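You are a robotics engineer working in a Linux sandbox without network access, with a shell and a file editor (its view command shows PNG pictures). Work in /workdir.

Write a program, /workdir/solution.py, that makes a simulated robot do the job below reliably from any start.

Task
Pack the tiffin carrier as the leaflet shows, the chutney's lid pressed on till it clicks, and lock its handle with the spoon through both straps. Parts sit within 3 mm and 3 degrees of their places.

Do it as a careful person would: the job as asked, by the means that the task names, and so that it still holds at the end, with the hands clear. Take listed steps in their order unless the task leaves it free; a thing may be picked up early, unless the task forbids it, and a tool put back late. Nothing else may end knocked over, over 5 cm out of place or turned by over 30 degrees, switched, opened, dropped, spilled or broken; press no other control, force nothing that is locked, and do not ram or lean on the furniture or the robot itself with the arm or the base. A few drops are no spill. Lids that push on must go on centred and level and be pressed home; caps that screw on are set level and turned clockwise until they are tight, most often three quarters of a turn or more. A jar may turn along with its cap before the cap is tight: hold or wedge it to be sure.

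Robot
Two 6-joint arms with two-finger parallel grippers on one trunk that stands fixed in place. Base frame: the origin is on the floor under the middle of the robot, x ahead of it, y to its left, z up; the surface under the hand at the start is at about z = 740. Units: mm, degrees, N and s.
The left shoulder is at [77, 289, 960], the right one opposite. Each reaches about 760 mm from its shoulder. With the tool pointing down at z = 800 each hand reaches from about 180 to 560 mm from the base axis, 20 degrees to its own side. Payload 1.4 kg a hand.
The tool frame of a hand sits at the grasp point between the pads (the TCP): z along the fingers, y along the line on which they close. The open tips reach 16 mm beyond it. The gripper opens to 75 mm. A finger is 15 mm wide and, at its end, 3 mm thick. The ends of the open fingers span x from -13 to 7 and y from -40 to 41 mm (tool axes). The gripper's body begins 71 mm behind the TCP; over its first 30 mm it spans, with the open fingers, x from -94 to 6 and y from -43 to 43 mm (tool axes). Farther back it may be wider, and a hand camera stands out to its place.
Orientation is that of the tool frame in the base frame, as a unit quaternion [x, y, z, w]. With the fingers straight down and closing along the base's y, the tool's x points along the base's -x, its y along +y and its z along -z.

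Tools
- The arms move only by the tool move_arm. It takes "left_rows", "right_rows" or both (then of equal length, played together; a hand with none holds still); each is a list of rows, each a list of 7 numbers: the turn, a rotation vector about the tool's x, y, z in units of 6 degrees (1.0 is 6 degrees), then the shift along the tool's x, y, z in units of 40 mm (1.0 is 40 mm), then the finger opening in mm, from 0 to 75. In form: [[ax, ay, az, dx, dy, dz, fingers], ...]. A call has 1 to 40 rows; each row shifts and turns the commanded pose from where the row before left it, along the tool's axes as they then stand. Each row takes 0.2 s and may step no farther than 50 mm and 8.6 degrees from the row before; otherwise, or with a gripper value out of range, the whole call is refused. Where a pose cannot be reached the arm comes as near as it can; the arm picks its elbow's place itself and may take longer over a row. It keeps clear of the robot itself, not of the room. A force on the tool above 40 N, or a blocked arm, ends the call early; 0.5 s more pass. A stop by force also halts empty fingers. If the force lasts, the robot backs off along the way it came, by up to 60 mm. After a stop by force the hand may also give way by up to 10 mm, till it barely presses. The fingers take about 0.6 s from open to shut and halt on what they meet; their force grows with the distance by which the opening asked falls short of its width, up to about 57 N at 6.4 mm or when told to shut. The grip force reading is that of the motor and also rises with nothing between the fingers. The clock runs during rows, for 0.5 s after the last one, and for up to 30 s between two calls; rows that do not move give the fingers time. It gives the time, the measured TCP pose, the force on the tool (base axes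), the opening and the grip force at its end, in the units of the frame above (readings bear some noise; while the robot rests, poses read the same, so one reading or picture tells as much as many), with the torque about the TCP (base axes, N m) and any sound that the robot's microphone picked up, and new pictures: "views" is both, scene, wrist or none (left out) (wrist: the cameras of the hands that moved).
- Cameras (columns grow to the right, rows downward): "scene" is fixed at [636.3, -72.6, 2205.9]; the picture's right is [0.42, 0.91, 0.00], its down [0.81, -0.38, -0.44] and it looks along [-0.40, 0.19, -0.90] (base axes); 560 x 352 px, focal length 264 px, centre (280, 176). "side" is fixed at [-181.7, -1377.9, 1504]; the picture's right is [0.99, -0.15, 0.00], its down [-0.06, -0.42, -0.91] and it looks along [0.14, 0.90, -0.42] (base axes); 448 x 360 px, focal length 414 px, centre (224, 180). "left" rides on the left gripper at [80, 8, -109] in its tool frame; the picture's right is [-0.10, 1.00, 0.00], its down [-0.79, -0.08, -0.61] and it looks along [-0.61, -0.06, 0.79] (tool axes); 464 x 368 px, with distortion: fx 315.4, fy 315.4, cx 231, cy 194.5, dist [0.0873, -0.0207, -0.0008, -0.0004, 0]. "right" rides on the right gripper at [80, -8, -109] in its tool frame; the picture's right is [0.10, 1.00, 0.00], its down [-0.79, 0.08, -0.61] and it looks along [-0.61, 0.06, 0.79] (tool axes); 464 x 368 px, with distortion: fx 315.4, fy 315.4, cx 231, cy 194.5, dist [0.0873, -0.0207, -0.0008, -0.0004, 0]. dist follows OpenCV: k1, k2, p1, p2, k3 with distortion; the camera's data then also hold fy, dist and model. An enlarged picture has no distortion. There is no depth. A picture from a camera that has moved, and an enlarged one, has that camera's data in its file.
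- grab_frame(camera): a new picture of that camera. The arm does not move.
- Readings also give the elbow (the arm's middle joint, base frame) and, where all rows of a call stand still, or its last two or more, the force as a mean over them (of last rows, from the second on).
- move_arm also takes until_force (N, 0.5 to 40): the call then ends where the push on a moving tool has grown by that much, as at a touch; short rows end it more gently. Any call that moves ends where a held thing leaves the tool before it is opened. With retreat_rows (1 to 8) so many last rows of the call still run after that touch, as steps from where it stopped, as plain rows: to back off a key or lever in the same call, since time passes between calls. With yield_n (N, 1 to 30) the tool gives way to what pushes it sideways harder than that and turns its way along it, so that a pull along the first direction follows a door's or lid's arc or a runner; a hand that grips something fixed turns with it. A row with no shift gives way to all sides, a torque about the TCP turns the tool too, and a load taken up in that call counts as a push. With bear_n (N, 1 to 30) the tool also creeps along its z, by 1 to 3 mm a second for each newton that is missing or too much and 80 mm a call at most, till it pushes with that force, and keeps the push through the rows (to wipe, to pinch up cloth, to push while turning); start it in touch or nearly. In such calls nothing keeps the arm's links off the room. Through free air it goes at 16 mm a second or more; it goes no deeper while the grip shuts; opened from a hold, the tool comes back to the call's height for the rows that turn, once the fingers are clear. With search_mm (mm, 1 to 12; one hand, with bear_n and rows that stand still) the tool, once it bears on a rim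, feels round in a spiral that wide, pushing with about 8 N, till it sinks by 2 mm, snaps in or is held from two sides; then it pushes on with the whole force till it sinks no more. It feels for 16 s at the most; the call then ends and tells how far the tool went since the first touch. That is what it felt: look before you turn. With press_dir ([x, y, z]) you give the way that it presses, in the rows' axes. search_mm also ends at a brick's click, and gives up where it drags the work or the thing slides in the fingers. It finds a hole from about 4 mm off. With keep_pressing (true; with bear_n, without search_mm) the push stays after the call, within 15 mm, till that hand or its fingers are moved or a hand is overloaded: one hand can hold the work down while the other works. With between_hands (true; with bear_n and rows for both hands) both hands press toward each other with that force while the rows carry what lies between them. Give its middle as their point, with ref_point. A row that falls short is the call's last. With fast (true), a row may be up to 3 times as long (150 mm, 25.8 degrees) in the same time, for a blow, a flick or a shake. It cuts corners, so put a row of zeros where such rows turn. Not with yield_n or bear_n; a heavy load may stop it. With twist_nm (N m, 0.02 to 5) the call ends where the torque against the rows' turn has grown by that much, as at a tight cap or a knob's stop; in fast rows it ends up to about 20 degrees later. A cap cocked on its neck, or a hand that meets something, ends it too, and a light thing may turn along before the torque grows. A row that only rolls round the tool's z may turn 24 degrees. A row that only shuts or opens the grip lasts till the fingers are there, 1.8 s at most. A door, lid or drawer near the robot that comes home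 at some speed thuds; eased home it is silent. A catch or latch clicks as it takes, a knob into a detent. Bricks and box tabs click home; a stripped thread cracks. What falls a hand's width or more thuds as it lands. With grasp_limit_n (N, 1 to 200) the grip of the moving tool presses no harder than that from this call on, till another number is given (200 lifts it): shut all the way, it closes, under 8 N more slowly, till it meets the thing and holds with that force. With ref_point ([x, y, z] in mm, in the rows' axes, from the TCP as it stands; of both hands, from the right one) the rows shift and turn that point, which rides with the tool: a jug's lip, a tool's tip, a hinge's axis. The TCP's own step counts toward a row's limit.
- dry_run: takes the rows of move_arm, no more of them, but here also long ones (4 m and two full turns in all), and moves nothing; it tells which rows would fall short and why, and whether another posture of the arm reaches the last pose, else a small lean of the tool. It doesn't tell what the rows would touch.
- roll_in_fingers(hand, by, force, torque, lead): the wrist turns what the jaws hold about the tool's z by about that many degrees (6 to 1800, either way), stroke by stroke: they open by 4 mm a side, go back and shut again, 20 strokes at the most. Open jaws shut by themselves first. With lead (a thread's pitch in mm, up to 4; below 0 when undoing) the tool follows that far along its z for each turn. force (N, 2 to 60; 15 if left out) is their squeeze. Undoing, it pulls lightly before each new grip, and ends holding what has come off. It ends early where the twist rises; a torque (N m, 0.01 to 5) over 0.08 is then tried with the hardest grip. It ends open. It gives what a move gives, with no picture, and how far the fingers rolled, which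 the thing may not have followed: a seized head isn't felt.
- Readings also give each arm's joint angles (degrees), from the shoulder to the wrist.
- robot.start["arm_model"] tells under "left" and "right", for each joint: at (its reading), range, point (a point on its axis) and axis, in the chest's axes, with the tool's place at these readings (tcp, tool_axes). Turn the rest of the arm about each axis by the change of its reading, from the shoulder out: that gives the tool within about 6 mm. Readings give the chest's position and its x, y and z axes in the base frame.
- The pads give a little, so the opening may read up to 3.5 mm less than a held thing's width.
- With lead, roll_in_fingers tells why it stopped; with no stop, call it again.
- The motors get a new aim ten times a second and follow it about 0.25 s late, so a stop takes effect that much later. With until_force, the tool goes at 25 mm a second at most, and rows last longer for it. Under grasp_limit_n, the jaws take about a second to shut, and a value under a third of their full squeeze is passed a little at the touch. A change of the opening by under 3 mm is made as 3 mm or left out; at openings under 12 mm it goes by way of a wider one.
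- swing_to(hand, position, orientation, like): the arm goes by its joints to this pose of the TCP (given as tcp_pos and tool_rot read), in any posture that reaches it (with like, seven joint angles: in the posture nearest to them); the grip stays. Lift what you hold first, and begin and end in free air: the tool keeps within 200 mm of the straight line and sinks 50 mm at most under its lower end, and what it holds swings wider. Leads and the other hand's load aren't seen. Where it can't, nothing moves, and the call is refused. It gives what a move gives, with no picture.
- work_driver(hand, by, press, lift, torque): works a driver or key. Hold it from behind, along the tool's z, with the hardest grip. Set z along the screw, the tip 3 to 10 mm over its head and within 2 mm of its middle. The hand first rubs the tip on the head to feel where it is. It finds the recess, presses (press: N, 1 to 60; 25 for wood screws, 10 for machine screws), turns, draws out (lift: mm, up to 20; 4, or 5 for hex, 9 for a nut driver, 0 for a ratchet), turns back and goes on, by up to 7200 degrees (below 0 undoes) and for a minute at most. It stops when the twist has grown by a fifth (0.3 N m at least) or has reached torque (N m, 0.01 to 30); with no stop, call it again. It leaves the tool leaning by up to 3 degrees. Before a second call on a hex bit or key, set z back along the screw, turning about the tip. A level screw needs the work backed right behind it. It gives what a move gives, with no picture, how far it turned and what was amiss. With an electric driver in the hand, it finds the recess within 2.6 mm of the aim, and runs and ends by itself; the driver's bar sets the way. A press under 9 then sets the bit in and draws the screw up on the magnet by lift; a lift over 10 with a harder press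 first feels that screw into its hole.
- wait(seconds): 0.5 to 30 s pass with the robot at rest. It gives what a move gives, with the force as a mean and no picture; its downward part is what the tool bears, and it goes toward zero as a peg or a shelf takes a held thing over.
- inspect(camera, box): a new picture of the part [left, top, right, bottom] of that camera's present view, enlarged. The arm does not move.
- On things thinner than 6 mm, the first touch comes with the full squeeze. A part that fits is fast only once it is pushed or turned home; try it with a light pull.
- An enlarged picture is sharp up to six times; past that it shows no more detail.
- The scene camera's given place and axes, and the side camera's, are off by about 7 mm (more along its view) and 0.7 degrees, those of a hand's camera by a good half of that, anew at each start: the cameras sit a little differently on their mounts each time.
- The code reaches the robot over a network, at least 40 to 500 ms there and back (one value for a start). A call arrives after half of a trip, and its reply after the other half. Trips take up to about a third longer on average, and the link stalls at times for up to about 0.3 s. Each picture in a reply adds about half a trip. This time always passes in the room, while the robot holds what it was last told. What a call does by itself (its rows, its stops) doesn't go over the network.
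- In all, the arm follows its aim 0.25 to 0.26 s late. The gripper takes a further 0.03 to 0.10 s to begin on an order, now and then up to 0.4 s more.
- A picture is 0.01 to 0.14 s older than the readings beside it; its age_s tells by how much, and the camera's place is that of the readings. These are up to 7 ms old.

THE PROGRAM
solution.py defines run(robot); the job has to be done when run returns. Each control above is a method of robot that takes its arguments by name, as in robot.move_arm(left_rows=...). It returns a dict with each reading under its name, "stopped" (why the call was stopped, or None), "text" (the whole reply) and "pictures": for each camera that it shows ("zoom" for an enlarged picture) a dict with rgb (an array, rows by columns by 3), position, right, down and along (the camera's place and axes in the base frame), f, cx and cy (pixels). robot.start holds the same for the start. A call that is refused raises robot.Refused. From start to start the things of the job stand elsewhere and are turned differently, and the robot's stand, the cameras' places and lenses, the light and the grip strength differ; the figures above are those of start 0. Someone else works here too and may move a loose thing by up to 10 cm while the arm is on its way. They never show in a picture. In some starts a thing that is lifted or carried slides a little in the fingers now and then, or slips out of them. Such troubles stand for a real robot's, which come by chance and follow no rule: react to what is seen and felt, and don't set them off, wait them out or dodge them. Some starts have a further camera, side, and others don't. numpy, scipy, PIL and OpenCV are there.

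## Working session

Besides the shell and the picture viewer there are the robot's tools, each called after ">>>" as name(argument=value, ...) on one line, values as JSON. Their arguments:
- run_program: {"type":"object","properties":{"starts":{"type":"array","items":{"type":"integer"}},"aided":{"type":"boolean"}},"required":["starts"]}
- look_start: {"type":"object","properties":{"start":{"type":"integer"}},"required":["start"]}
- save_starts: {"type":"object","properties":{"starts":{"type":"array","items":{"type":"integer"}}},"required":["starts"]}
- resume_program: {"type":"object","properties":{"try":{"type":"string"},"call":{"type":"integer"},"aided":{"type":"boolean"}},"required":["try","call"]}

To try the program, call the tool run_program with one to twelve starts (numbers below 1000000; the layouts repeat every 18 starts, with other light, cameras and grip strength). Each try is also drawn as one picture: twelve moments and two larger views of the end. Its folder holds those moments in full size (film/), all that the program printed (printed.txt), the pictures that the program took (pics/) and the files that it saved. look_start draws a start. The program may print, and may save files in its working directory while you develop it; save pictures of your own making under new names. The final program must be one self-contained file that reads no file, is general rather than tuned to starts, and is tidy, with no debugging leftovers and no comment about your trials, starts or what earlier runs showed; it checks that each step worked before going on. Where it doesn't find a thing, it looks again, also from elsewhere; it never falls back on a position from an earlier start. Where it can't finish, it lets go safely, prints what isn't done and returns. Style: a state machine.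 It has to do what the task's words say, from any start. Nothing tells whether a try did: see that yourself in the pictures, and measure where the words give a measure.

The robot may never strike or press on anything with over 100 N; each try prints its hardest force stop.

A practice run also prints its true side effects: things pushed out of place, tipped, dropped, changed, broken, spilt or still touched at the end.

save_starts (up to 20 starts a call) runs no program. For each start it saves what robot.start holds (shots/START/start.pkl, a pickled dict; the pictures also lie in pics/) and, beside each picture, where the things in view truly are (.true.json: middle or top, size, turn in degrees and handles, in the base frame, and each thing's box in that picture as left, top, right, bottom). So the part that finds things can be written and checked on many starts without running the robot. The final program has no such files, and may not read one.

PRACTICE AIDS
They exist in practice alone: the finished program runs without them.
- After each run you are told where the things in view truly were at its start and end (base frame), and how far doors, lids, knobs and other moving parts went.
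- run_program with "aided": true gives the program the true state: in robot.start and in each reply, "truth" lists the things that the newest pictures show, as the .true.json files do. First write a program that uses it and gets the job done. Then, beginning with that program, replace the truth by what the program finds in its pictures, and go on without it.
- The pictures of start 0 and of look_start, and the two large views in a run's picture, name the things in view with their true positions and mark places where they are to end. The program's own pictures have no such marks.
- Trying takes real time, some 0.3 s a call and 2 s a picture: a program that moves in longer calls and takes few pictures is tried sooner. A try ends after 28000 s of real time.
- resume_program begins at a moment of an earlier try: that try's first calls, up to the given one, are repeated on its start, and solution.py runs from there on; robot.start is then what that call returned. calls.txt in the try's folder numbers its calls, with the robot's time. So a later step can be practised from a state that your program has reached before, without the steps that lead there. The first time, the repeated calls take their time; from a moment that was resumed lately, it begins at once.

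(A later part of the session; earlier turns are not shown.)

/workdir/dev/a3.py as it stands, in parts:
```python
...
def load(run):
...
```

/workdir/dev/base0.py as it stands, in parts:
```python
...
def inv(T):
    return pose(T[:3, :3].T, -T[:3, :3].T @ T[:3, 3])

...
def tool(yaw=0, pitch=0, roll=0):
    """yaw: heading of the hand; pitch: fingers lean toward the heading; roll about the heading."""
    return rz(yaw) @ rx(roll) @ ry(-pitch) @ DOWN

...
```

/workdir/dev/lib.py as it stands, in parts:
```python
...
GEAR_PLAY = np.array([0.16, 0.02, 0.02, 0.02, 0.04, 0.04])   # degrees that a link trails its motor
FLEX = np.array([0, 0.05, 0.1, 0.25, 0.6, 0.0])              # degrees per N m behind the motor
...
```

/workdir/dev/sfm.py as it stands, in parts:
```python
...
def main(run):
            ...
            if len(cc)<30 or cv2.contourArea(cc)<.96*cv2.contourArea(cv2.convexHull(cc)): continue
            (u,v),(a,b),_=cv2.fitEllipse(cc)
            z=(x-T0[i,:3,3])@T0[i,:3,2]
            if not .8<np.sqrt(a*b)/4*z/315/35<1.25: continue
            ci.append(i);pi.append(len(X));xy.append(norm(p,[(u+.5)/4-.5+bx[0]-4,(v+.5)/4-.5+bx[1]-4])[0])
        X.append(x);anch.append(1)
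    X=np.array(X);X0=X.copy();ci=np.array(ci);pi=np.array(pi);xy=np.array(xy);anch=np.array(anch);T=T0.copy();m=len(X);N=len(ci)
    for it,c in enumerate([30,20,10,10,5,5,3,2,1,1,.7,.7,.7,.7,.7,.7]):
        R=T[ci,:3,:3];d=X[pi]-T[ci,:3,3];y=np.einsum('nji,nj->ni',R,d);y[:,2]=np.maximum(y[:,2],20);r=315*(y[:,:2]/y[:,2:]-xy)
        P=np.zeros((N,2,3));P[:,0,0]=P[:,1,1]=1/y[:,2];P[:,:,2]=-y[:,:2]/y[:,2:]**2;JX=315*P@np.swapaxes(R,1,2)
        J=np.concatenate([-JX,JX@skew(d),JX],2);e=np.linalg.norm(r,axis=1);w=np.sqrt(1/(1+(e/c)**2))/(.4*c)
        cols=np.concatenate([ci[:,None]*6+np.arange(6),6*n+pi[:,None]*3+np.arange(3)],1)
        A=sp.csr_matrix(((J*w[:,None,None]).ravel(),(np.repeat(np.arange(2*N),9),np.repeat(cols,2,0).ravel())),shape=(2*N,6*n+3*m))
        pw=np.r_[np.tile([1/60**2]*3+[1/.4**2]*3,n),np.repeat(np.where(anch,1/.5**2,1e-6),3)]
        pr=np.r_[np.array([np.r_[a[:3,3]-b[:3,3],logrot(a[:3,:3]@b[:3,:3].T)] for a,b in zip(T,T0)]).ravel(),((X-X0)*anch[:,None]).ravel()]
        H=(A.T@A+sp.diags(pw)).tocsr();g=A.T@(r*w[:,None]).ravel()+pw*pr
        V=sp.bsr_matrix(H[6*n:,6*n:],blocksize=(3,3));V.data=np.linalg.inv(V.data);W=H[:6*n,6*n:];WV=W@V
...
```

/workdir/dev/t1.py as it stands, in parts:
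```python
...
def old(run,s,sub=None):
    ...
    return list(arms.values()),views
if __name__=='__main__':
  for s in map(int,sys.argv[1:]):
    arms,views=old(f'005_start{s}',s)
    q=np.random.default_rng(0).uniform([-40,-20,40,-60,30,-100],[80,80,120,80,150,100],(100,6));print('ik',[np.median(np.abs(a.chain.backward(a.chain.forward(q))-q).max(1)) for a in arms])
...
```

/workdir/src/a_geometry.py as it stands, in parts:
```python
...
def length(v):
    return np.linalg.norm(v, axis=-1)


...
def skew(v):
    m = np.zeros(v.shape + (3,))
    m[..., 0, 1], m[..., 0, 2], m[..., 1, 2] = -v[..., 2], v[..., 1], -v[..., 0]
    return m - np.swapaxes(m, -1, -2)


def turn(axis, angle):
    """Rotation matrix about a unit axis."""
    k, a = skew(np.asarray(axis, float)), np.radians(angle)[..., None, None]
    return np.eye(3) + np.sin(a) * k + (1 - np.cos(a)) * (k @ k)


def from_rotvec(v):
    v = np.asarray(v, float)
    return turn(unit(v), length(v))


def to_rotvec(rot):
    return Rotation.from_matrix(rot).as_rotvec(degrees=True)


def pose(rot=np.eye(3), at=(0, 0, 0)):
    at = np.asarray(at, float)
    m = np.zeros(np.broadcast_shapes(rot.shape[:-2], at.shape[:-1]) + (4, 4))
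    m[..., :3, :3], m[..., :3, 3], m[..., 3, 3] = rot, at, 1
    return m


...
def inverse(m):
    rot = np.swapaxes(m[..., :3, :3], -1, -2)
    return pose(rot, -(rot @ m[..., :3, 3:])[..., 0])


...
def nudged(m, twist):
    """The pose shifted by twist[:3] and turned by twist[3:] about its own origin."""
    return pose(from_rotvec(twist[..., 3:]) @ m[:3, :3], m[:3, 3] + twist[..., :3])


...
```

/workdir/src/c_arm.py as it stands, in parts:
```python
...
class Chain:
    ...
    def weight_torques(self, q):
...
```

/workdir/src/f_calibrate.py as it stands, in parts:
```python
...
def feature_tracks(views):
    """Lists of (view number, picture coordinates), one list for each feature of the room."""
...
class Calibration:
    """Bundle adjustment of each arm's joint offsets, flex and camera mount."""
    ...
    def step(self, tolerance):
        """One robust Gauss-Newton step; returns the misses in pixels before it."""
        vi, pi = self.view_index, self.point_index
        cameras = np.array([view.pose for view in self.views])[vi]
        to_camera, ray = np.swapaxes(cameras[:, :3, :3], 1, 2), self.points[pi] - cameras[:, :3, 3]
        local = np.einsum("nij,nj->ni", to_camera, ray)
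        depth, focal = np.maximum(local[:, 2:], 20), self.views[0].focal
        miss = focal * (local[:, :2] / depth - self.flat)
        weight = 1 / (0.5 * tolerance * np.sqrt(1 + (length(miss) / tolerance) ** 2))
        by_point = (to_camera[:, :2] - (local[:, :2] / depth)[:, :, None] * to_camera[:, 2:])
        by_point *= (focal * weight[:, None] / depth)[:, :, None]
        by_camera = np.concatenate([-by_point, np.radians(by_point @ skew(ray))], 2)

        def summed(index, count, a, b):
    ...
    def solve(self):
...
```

```bash
cd /workdir && cat > dev/t2.py <<'E'
import sys,os; sys.path.insert(0,'dev')
from t1 import *
import scipy.sparse as sp
SZ=dict(off=6,cam=6,flex=6,gain=6,base=6,geo=36,sgn=6,back=6,intr=4,sin2=12)
SD=dict(off=[4]*6,cam=[4]*3+[.5]*3,flex=[.5]*6,gain=[.02]*6,back=[.1]*6,base=[3]*3+[1]*3,geo=([1.5]*3+[.5]*3)*6,sgn=[.1]*6,intr=[.02]*4,sin2=[.3]*12)
def P6(v): return pose(from_rotvec(v[3:]),v[:3])
def model(a,Q,play,tau,p):
    ch=a.chain;Q=Q+p['off']+(FLEX+p['flex'])*tau+p['gain']*(Q-Q.mean(0))+play*(1+p['back']/GEAR_PLAY)+p['sgn']*np.tanh(tau/.02)+p['sin2'][:6]*np.sin(np.radians(2*Q))+p['sin2'][6:]*np.cos(np.radians(2*Q))
    B=pose(at=ch.points[0]);m=B@P6(p['base'])@inverse(B)
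    for i in range(6):
        B=pose(at=ch.points[i]);m=m@(B@P6(p['geo'][6*i:6*i+6]))@pose(turn(ch.axes[i],Q[:,i]-ch.zero[i]))@inverse(B)
    return m@ch.tool@nudged(a.read_mount,p['cam'])
def ba(arms,views,c,use,x0=None,slack=.04):
    n=len(views);idx=[[i for i,v in enumerate(views) if v.arm is a] for a in arms]
    dat=[(np.array([views[i].q for i in I]),np.array([views[i].play for i in I])) for I in idx];dat=[(q,pl,a.chain.weight_torques(q)) for a,(q,pl) in zip(arms,dat)]
    sd=np.concatenate([SD[u] for u in use]);k=len(sd);x=np.zeros((2,k));S=np.zeros((n,6))
    if x0 is not None: x[:,:x0.shape[1]]=x0
    def unp(x):
        o={u:np.zeros(SZ[u]) for u in SZ};i=0
        for u in use:o[u]=x[i:i+SZ[u]];i+=SZ[u]
        return o
    X=c.points;ci,pi,xy=c.view_index,c.point_index,c.flat;N=len(ci);m=len(X)
    for tol in ([30,20,10,10,5,5,3,3,2,2] if x0 is None else [])+[2,2,1,1,1,1,1]:
        T=np.zeros((n,4,4));G=np.zeros((n,10,2*k+6*n));I4=np.zeros((n,4))
        for ai,(a,I,(q,pl,tau)) in enumerate(zip(arms,idx,dat)):
            T[I]=T0=model(a,q+S[I],pl,tau,unp(x[ai]));I4[I]=unp(x[ai])['intr']
            df=lambda T1:np.c_[T1[:,:3,3]-T0[:,:3,3],to_rotvec(T1[:,:3,:3]@np.swapaxes(T0[:,:3,:3],1,2))]*1e4
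            for j in range(k):
                o=unp(x[ai]+1e-4*np.eye(k)[j]);G[I,:6,ai*k+j]=df(model(a,q+S[I],pl,tau,o));G[I,6:,ai*k+j]=(o['intr']-I4[I])*1e4
            for j in range(6): G[I,:6,2*k+6*np.array(I)+j]=df(model(a,q+S[I]+1e-4*np.eye(6)[j],pl,tau,unp(x[ai])))
        R=T[ci,:3,:3];d=X[pi]-T[ci,:3,3];y=np.einsum('nji,nj->ni',R,d);y[:,2]=np.maximum(y[:,2],20)
        JI=315*np.stack([xy,xy*(xy**2).sum(1,keepdims=True),xy*0+[1,0],xy*0+[0,1]],2)
        r=315*(y[:,:2]/y[:,2:]-xy)+np.einsum('nij,nj->ni',JI,I4[ci])
        P=np.zeros((N,2,3));P[:,0,0]=P[:,1,1]=1/y[:,2];P[:,:,2]=-y[:,:2]/y[:,2:]**2;JX=315*P@np.swapaxes(R,1,2)
        J=np.concatenate([-JX,np.radians(JX@skew(d)),JI,JX],2);e=length(r);w=np.sqrt(1/(1+(e/tol)**2))/(.4*tol)
        cols=np.concatenate([ci[:,None]*10+np.arange(10),10*n+pi[:,None]*3+np.arange(3)],1)
        A=sp.csr_matrix(((J*w[:,None,None]).ravel(),(np.repeat(np.arange(2*N),13),np.repeat(cols,2,0).ravel())),shape=(2*N,10*n+3*m))
        H=(A.T@A+sp.diags(np.r_[np.zeros(10*n),np.full(3*m,1e-6)])).tocsr();g=A.T@(r*w[:,None]).ravel();M=10*n
        V=sp.bsr_matrix(H[M:,M:],blocksize=(3,3));V.data=np.linalg.inv(V.data);W=H[:M,M:];WV=(W@V).toarray()
        Sx=H[:M,:M].toarray()-W@WV.T;G=G.reshape(M,-1);pw=np.r_[sd,sd,np.full(6*n,slack)]**-2.;cur=np.r_[x.ravel(),S.ravel()]
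        dv=-np.linalg.solve(G.T@Sx@G+np.diag(pw),G.T@(g[:M]-WV@g[M:])+pw*cur);X=X-(V@(g[M:]+W.T@(G@dv))).reshape(-1,3)
        x+=dv[:2*k].reshape(2,k);S+=dv[2*k:].reshape(n,6)
    if x0 is None: c.points=X
    print(use[3:],'img %.0f prior %.0f'%((np.log1p(e**2)/.16).sum(),(pw*cur**2).sum()),'slack',S.std(0).round(3).tolist())
    for ai in range(2): print('    ',*[f'{u}={unp(x[ai])[u]*(100 if u in("intr","gain") else 1)}' for u in use if u not in('geo','sin2')])
    return x
if __name__=='__main__':
  for s in map(int,sys.argv[1:]):
    arms,views=old(f'005_start{s}',s);f=f'dev/tracks{s}.pkl'
    if not os.path.exists(f): pickle.dump(feature_tracks(views),open(f,'wb'))
    lib.feature_tracks=lambda v:pickle.load(open(f,'rb'))
    c=Calibration(arms,views);b=['off','cam','flex']
    x=ba(arms,views,c,b)
    for e in (['intr'],['base'],['intr','base'],['intr','base','gain'],['intr','base','sgn','back'],['intr','geo'],): ba(arms,views,c,b+e,x)
E
export OMP_NUM_THREADS=1 OPENBLAS_NUM_THREADS=1; time (python3 dev/t2.py 4 > dev/o1.txt 2>&1 & python3 dev/t2.py 0; wait; cat dev/o1.txt)
```

```text
dq [ 0.02  0.01 -0.03  0.03 -0.06 -0.03] [0.04 0.06 0.09 0.09 0.04 0.05]
[] img 556486 prior 2834 slack [0.115, 0.065, 0.026, 0.058, 0.048, 0.036]
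     off=[-1.37  0.21  0.74 -0.54 -1.31 -0.77] cam=[-3.17 -4.23  1.18 -0.48 -0.22  0.15] flex=[ 0.   -0.02 -0.19  0.14  0.04  0.73]
     off=[ 0.48 -0.67 -0.03 -2.98 -0.9   1.29] cam=[-2.78  0.82 -2.3  -0.25  0.04 -0.  ] flex=[ 0.    0.02  0.04 -0.23  0.49  0.51]
['intr'] img 552272 prior 3551 slack [0.128, 0.069, 0.026, 0.064, 0.06, 0.043]
     off=[-1.18  0.1  -0.34 -0.15 -1.34 -0.75] cam=[-0.72 -4.16 -3.73 -0.44 -0.31  0.15] flex=[ 0.    0.   -0.07  0.08  0.05  0.95] intr=[ 1.43  0.59 -0.23  0.38]
     off=[ 0.45 -0.8  -0.03 -2.86 -0.93  1.28] cam=[-0.6   1.21 -6.53 -0.35 -0.08 -0.02] flex=[ 0.    0.03  0.02 -0.16  0.4   0.96] intr=[1.2  0.34 0.23 0.39]
['base'] img 554508 prior 2724 slack [0.115, 0.064, 0.023, 0.06, 0.044, 0.026]
     off=[-1.3   0.37 -0.07 -0.36 -1.36 -0.68] cam=[-3.63 -4.55  1.37 -0.51 -0.12  0.16] flex=[ 0.   -0.02 -0.08  0.06  0.35  0.57] base=[ 0.1   1.33 -0.62  0.32 -0.27  0.08]
     off=[ 0.59 -0.57 -0.01 -3.31 -0.87  1.27] cam=[-2.38  1.05 -1.18 -0.21  0.01 -0.01] flex=[ 0.    0.02  0.06 -0.18  0.46  0.56] base=[-0.1  -1.34  0.62  0.4   0.27  0.04]
['intr', 'base'] img 551702 prior 3595 slack [0.132, 0.066, 0.027, 0.066, 0.055, 0.044]
     off=[-1.11  0.29 -0.96 -0.08 -1.38 -0.69] cam=[-1.33 -4.42 -3.33 -0.49 -0.19  0.16] flex=[0.   0.01 0.03 0.05 0.44 0.75] intr=[ 1.43  0.58 -0.19  0.41] base=[ 0.09  1.25 -0.52  0.21 -0.31  0.07]
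     off=[ 0.55 -0.72 -0.12 -3.14 -0.89  1.23] cam=[-0.21  1.57 -5.57 -0.3  -0.09 -0.03] flex=[ 0.    0.03  0.05 -0.12  0.35  0.92] intr=[1.21 0.4  0.27 0.34] base=[-0.09 -1.25  0.53  0.4   0.31  0.03]
['intr', 'base', 'gain'] img 550714 prior 3397 slack [0.124, 0.058, 0.039, 0.064, 0.056, 0.046]
     off=[-1.11  0.56 -1.6   0.01 -1.4  -0.69] cam=[-1.39 -4.61 -3.9  -0.55 -0.16  0.16] flex=[ 0.    0.    0.14 -0.12 -0.15 -2.12] intr=[ 1.97  0.88 -0.23  0.44] base=[ 0.09  0.37 -0.18 -0.06 -0.33  0.07] gain=[-0.97 -0.65 -0.89 -0.73 -1.   -0.35]
     off=[ 0.64  2.08 -4.13 -1.96 -0.96  1.26] cam=[-0.71  1.5  -5.29 -0.23 -0.06 -0.03] flex=[ 0.   -0.39  0.62 -0.82 -0.91 -1.77] intr=[1.62 0.65 0.23 0.31] base=[-0.1  -0.37  0.18  0.27  0.33  0.04] gain=[-1.13  4.57 -1.11 -1.37 -1.56 -0.48]
['intr', 'base', 'sgn', 'back'] img 551581 prior 3509 slack [0.132, 0.064, 0.028, 0.063, 0.053, 0.044]
     off=[-1.08  0.36 -1.03 -0.21 -1.37 -0.69] cam=[-1.26 -4.41 -3.09 -0.49 -0.19  0.16] flex=[0.   0.01 0.04 0.06 0.28 0.06] intr=[ 1.47  0.61 -0.19  0.4 ] base=[ 0.09  1.23 -0.47  0.17 -0.33  0.07] sgn=[ 0.    0.   -0.    0.09  0.04  0.04] back=[ 0.03 -0.   -0.01 -0.01  0.   -0.02]
     off=[ 0.52 -0.77  0.09 -3.23 -0.88  1.23] cam=[-0.19  1.52 -5.55 -0.31 -0.1  -0.03] flex=[ 0.    0.04  0.03 -0.06  0.04 -0.05] intr=[1.23 0.4  0.27 0.34] base=[-0.09 -1.23  0.47  0.37  0.33  0.03] sgn=[ 0.   -0.    0.   -0.    0.05  0.05] back=[-0.    0.06  0.04 -0.01  0.02 -0.  ]
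['intr', 'geo'] img 550940 prior 2758 slack [0.107, 0.055, 0.026, 0.054, 0.051, 0.06]
     off=[-0.88  0.37 -0.75 -0.27 -1.45 -0.71] cam=[-0.81 -4.66 -3.61 -0.48 -0.23  0.17] flex=[0.   0.01 0.   0.21 0.51 0.02] intr=[ 1.71  0.69 -0.25  0.43]
     off=[ 0.35 -0.72 -0.15 -2.83 -0.79  1.35] cam=[ 0.7   1.73 -6.74 -0.37 -0.09 -0.04] flex=[0.   0.03 0.04 0.13 0.4  0.97] intr=[1.6  0.57 0.46 0.37]
dq [-0.02  0.01 -0.   -0.   -0.02 -0.03] [0.03 0.04 0.07 0.05 0.03 0.04]
[] img 512615 prior 3930 slack [0.054, 0.046, 0.081, 0.125, 0.07, 0.053]
     off=[-2.31  1.41  0.63  7.09  0.58 -0.21] cam=[ 0.3   0.54  6.44  0.34 -0.18 -0.01] flex=[ 0.   -0.06 -0.43  0.61  1.16 -0.31]
     off=[ 1.83  0.35 -1.51  0.79 -0.87 -2.74] cam=[ 4.88  0.4  -3.91  0.09  0.19 -0.07] flex=[ 0.   -0.    0.15 -0.22  0.16  1.07]
['intr'] img 506143 prior 4201 slack [0.077, 0.047, 0.074, 0.11, 0.081, 0.071]
     off=[-2.    1.5  -2.13  7.81  0.52 -0.16] cam=[ 7.68  1.55 -5.7   0.31 -0.49 -0.03] flex=[ 0.   -0.02 -0.08  0.34  1.26 -0.07] intr=[ 2.92  1.4  -0.06  0.83]
     off=[ 1.67  0.28 -1.36  0.88 -0.92 -2.72] cam=[ 7.41  1.59 -8.37 -0.04  0.07 -0.11] flex=[ 0.   -0.    0.1  -0.11  0.16  1.09] intr=[1.3  0.56 0.4  0.39]
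['base'] img 510206 prior 3554 slack [0.049, 0.046, 0.081, 0.121, 0.062, 0.045]
     off=[-2.26  1.16 -0.56  8.07  0.66 -0.28] cam=[ 0.58  0.83  3.12  0.32 -0.3  -0.02] flex=[ 0.   -0.07 -0.36  0.31  0.39  0.26] base=[ 0.22 -0.19 -1.04  0.54  0.35  0.14]
     off=[ 1.83  0.52 -1.36  0.45 -0.84 -2.75] cam=[ 5.18  0.47 -2.54  0.09  0.24 -0.07] flex=[ 0.   -0.    0.17 -0.18  0.51  0.85] base=[-0.22  0.19  1.04  0.67 -0.35  0.11]
['intr', 'base'] img 505988 prior 3750 slack [0.072, 0.044, 0.073, 0.107, 0.071, 0.066]
     off=[-2.11  1.22 -3.23  8.89  0.6  -0.28] cam=[ 7.64  1.85 -9.79  0.3  -0.62 -0.04] flex=[ 0.   -0.02 -0.02  0.07  0.64  0.45] intr=[ 2.97  1.38 -0.09  0.97] base=[ 0.2  -1.06 -1.28  0.64  0.21  0.13]
     off=[ 1.72  0.42 -1.05  0.5  -0.86 -2.77] cam=[ 7.79  1.33 -7.03 -0.03  0.09 -0.1 ] flex=[ 0.    0.    0.1  -0.02  0.48  1.02] intr=[1.32 0.57 0.35 0.38] base=[-0.21  1.06  1.28  0.85 -0.21  0.11]
['intr', 'base', 'gain'] img 504424 prior 3927 slack [0.067, 0.053, 0.082, 0.105, 0.072, 0.065]
     off=[-2.06  1.03 -4.97  7.41  0.62 -0.26] cam=[ 7.65  1.61 -9.92  0.29 -0.61 -0.04] flex=[ 0.    0.07  0.45  0.49 -0.38 -2.07] intr=[ 3.4   1.64 -0.19  1.  ] base=[ 0.21 -0.6  -0.8   0.27  0.17  0.13] gain=[-0.9  -2.18 -1.09  1.33 -1.28 -0.35]
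     off=[ 1.83  0.37 -0.8   0.09 -0.95 -2.75] cam=[ 8.15  1.14 -7.33  0.02  0.12 -0.1 ] flex=[ 0.    0.07  0.04  0.21 -1.36 -2.6 ] intr=[1.92 0.91 0.32 0.41] base=[-0.21  0.6   0.8   0.66 -0.17  0.11] gain=[-1.01 -1.19 -0.08  0.07 -1.91 -0.66]
['intr', 'base', 'sgn', 'back'] img 505837 prior 3627 slack [0.071, 0.042, 0.072, 0.106, 0.067, 0.066]
     off=[-2.1   1.26 -3.23  8.6   0.62 -0.29] cam=[ 7.82  1.82 -9.51  0.31 -0.61 -0.04] flex=[ 0.   -0.02 -0.01  0.1   0.32 -0.08] intr=[ 2.99  1.39 -0.1   0.96] base=[ 0.2  -1.02 -1.19  0.58  0.19  0.13] sgn=[ 0.    0.   -0.    0.17  0.07  0.04] back=[ 0.02  0.03 -0.   -0.04 -0.02 -0.03]
     off=[ 1.71  0.42 -0.88  0.46 -0.87 -2.77] cam=[ 7.85  1.25 -6.99 -0.02  0.09 -0.1 ] flex=[ 0.    0.    0.07 -0.    0.19 -0.09] intr=[1.35 0.59 0.34 0.38] base=[-0.21  1.02  1.19  0.8  -0.2   0.11] sgn=[ 0.    0.   -0.    0.    0.06  0.04] back=[ 0.02  0.02 -0.01  0.    0.02  0.02]
['intr', 'geo'] img 505232 prior 3287 slack [0.071, 0.044, 0.068, 0.091, 0.068, 0.064]
     off=[-2.12  0.91  3.    6.71  0.64 -0.53] cam=[ 6.4   1.57 -7.87  0.35 -0.59 -0.03] flex=[ 0.    0.   -0.85  0.9   0.53  0.19] intr=[ 2.69  1.25 -0.12  0.93]
     off=[ 2.02  0.62 -0.36  0.49 -0.88 -2.68] cam=[ 7.86  1.48 -7.31 -0.05  0.1  -0.11] flex=[ 0.   -0.01 -0.04  0.16  0.43  1.25] intr=[1.54 0.68 0.41 0.46]
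real	3m35.776s
user	6m26.257s
sys	0m7.420s
```

```bash
cd /workdir && ls -la . src dev runs | head -120
```

```text
.:
total 44
drwxr-xr-x  8 agent agent 4096 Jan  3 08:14 .
drwxr-xr-x 22 root  root  4096 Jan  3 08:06 ..
drwxr-xr-x  2 agent agent 4096 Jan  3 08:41 dev
drwxr-xr-x  2 agent agent 4096 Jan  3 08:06 pics
drwxr-xr-x 11 agent agent 4096 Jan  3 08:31 runs
drwxr-xr-x 20 agent agent 4096 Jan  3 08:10 shots
-rw-r--r--  1 agent agent 5778 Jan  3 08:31 solution.py
drwxr-xr-x  2 agent agent 4096 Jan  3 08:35 src
drwxr-xr-x  3 agent agent 4096 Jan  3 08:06 start0

dev:
total 31216
drwxr-xr-x 2 agent agent    4096 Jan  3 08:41 .
drwxr-xr-x 8 agent agent    4096 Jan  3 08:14 ..
-rw-r--r-- 1 agent agent    1091 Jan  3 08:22 a1.py
-rw-r--r-- 1 agent agent     489 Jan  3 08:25 a2.py
-rw-r--r-- 1 agent agent    4148 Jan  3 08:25 a3.py
-rw-r--r-- 1 agent agent     809 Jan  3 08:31 a4.py
-rw-r--r-- 1 agent agent    4909 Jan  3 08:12 base0.py
-rw-r--r-- 1 agent agent     272 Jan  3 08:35 build.py
-rw-r--r-- 1 agent agent     758 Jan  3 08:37 cal0.pkl
-rw-r--r-- 1 agent agent     758 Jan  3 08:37 cal12.pkl
-rw-r--r-- 1 agent agent     758 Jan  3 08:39 cal4.pkl
-rw-r--r-- 1 agent agent     549 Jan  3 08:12 e1.py
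-rw-r--r-- 1 agent agent    1225 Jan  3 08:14 e2.py
-rw-r--r-- 1 agent agent     869 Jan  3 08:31 e3.py
-rw-r--r-- 1 agent agent     670 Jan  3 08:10 lay.py
-rw-r--r-- 1 agent agent 4844062 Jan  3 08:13 leafA.png
-rw-r--r-- 1 agent agent 2096468 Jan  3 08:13 leafAs.png
-rw-r--r-- 1 agent agent 4038078 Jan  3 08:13 leafB.png
-rw-r--r-- 1 agent agent 1788814 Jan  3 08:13 leafBs.png
-rw-r--r-- 1 agent agent 7071043 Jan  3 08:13 leafR.png
-rw-r--r-- 1 agent agent   25629 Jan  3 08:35 lib.py
-rw-r--r-- 1 agent agent  468784 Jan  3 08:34 m1.png
-rw-r--r-- 1 agent agent 1401074 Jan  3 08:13 m2.png
-rw-r--r-- 1 agent agent     748 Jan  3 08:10 mont.py
-rw-r--r-- 1 agent agent    3417 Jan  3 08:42 o1.txt
-rw-r--r-- 1 agent agent     761 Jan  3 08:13 rect.py
-rw-r--r-- 1 agent agent 1579979 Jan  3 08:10 scene0.png
-rw-r--r-- 1 agent agent    6064 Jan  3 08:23 sfm.py
-rw-r--r-- 1 agent agent 1367012 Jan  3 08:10 side0.png
-rw-r--r-- 1 agent agent   50928 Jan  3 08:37 slack0.pkl
-rw-r--r-- 1 agent agent   50928 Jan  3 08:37 slack12.pkl
-rw-r--r-- 1 agent agent   50928 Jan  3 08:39 slack4.pkl
-rw-r--r-- 1 agent agent     737 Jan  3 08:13 stitch.py
-rw-r--r-- 1 agent agent    1953 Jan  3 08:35 t1.py
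-rw-r--r-- 1 agent agent    4159 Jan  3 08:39 t2.py
-rw-r--r-- 1 agent agent 3713322 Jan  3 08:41 tracks0.pkl
-rw-r--r-- 1 agent agent 3281618 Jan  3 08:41 tracks4.pkl

runs:
total 44
drwxr-xr-x 11 agent agent 4096 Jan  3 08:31 .
drwxr-xr-x  8 agent agent 4096 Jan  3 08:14 ..
drwxr-xr-x  4 agent agent 4096 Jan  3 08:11 002_start12
drwxr-xr-x  4 agent agent 4096 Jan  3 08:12 003_start12
drwxr-xr-x  4 agent agent 4096 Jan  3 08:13 004_start12
drwxr-xr-x  4 agent agent 4096 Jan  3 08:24 005_start0
drwxr-xr-x  4 agent agent 4096 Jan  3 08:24 005_start12
drwxr-xr-x  4 agent agent 4096 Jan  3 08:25 005_start4
drwxr-xr-x  4 agent agent 4096 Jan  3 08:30 006_start0
drwxr-xr-x  4 agent agent 4096 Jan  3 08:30 006_start1
drwxr-xr-x  4 agent agent 4096 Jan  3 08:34 007_start0

src:
total 40
drwxr-xr-x 2 agent agent  4096 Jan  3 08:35 .
drwxr-xr-x 8 agent agent  4096 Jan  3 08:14 ..
-rw-r--r-- 1 agent agent  2906 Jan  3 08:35 a_geometry.py
-rw-r--r-- 1 agent agent 12680 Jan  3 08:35 c_arm.py
-rw-r--r-- 1 agent agent  3135 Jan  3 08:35 d_view.py
-rw-r--r-- 1 agent agent  6908 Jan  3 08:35 f_calibrate.py
```

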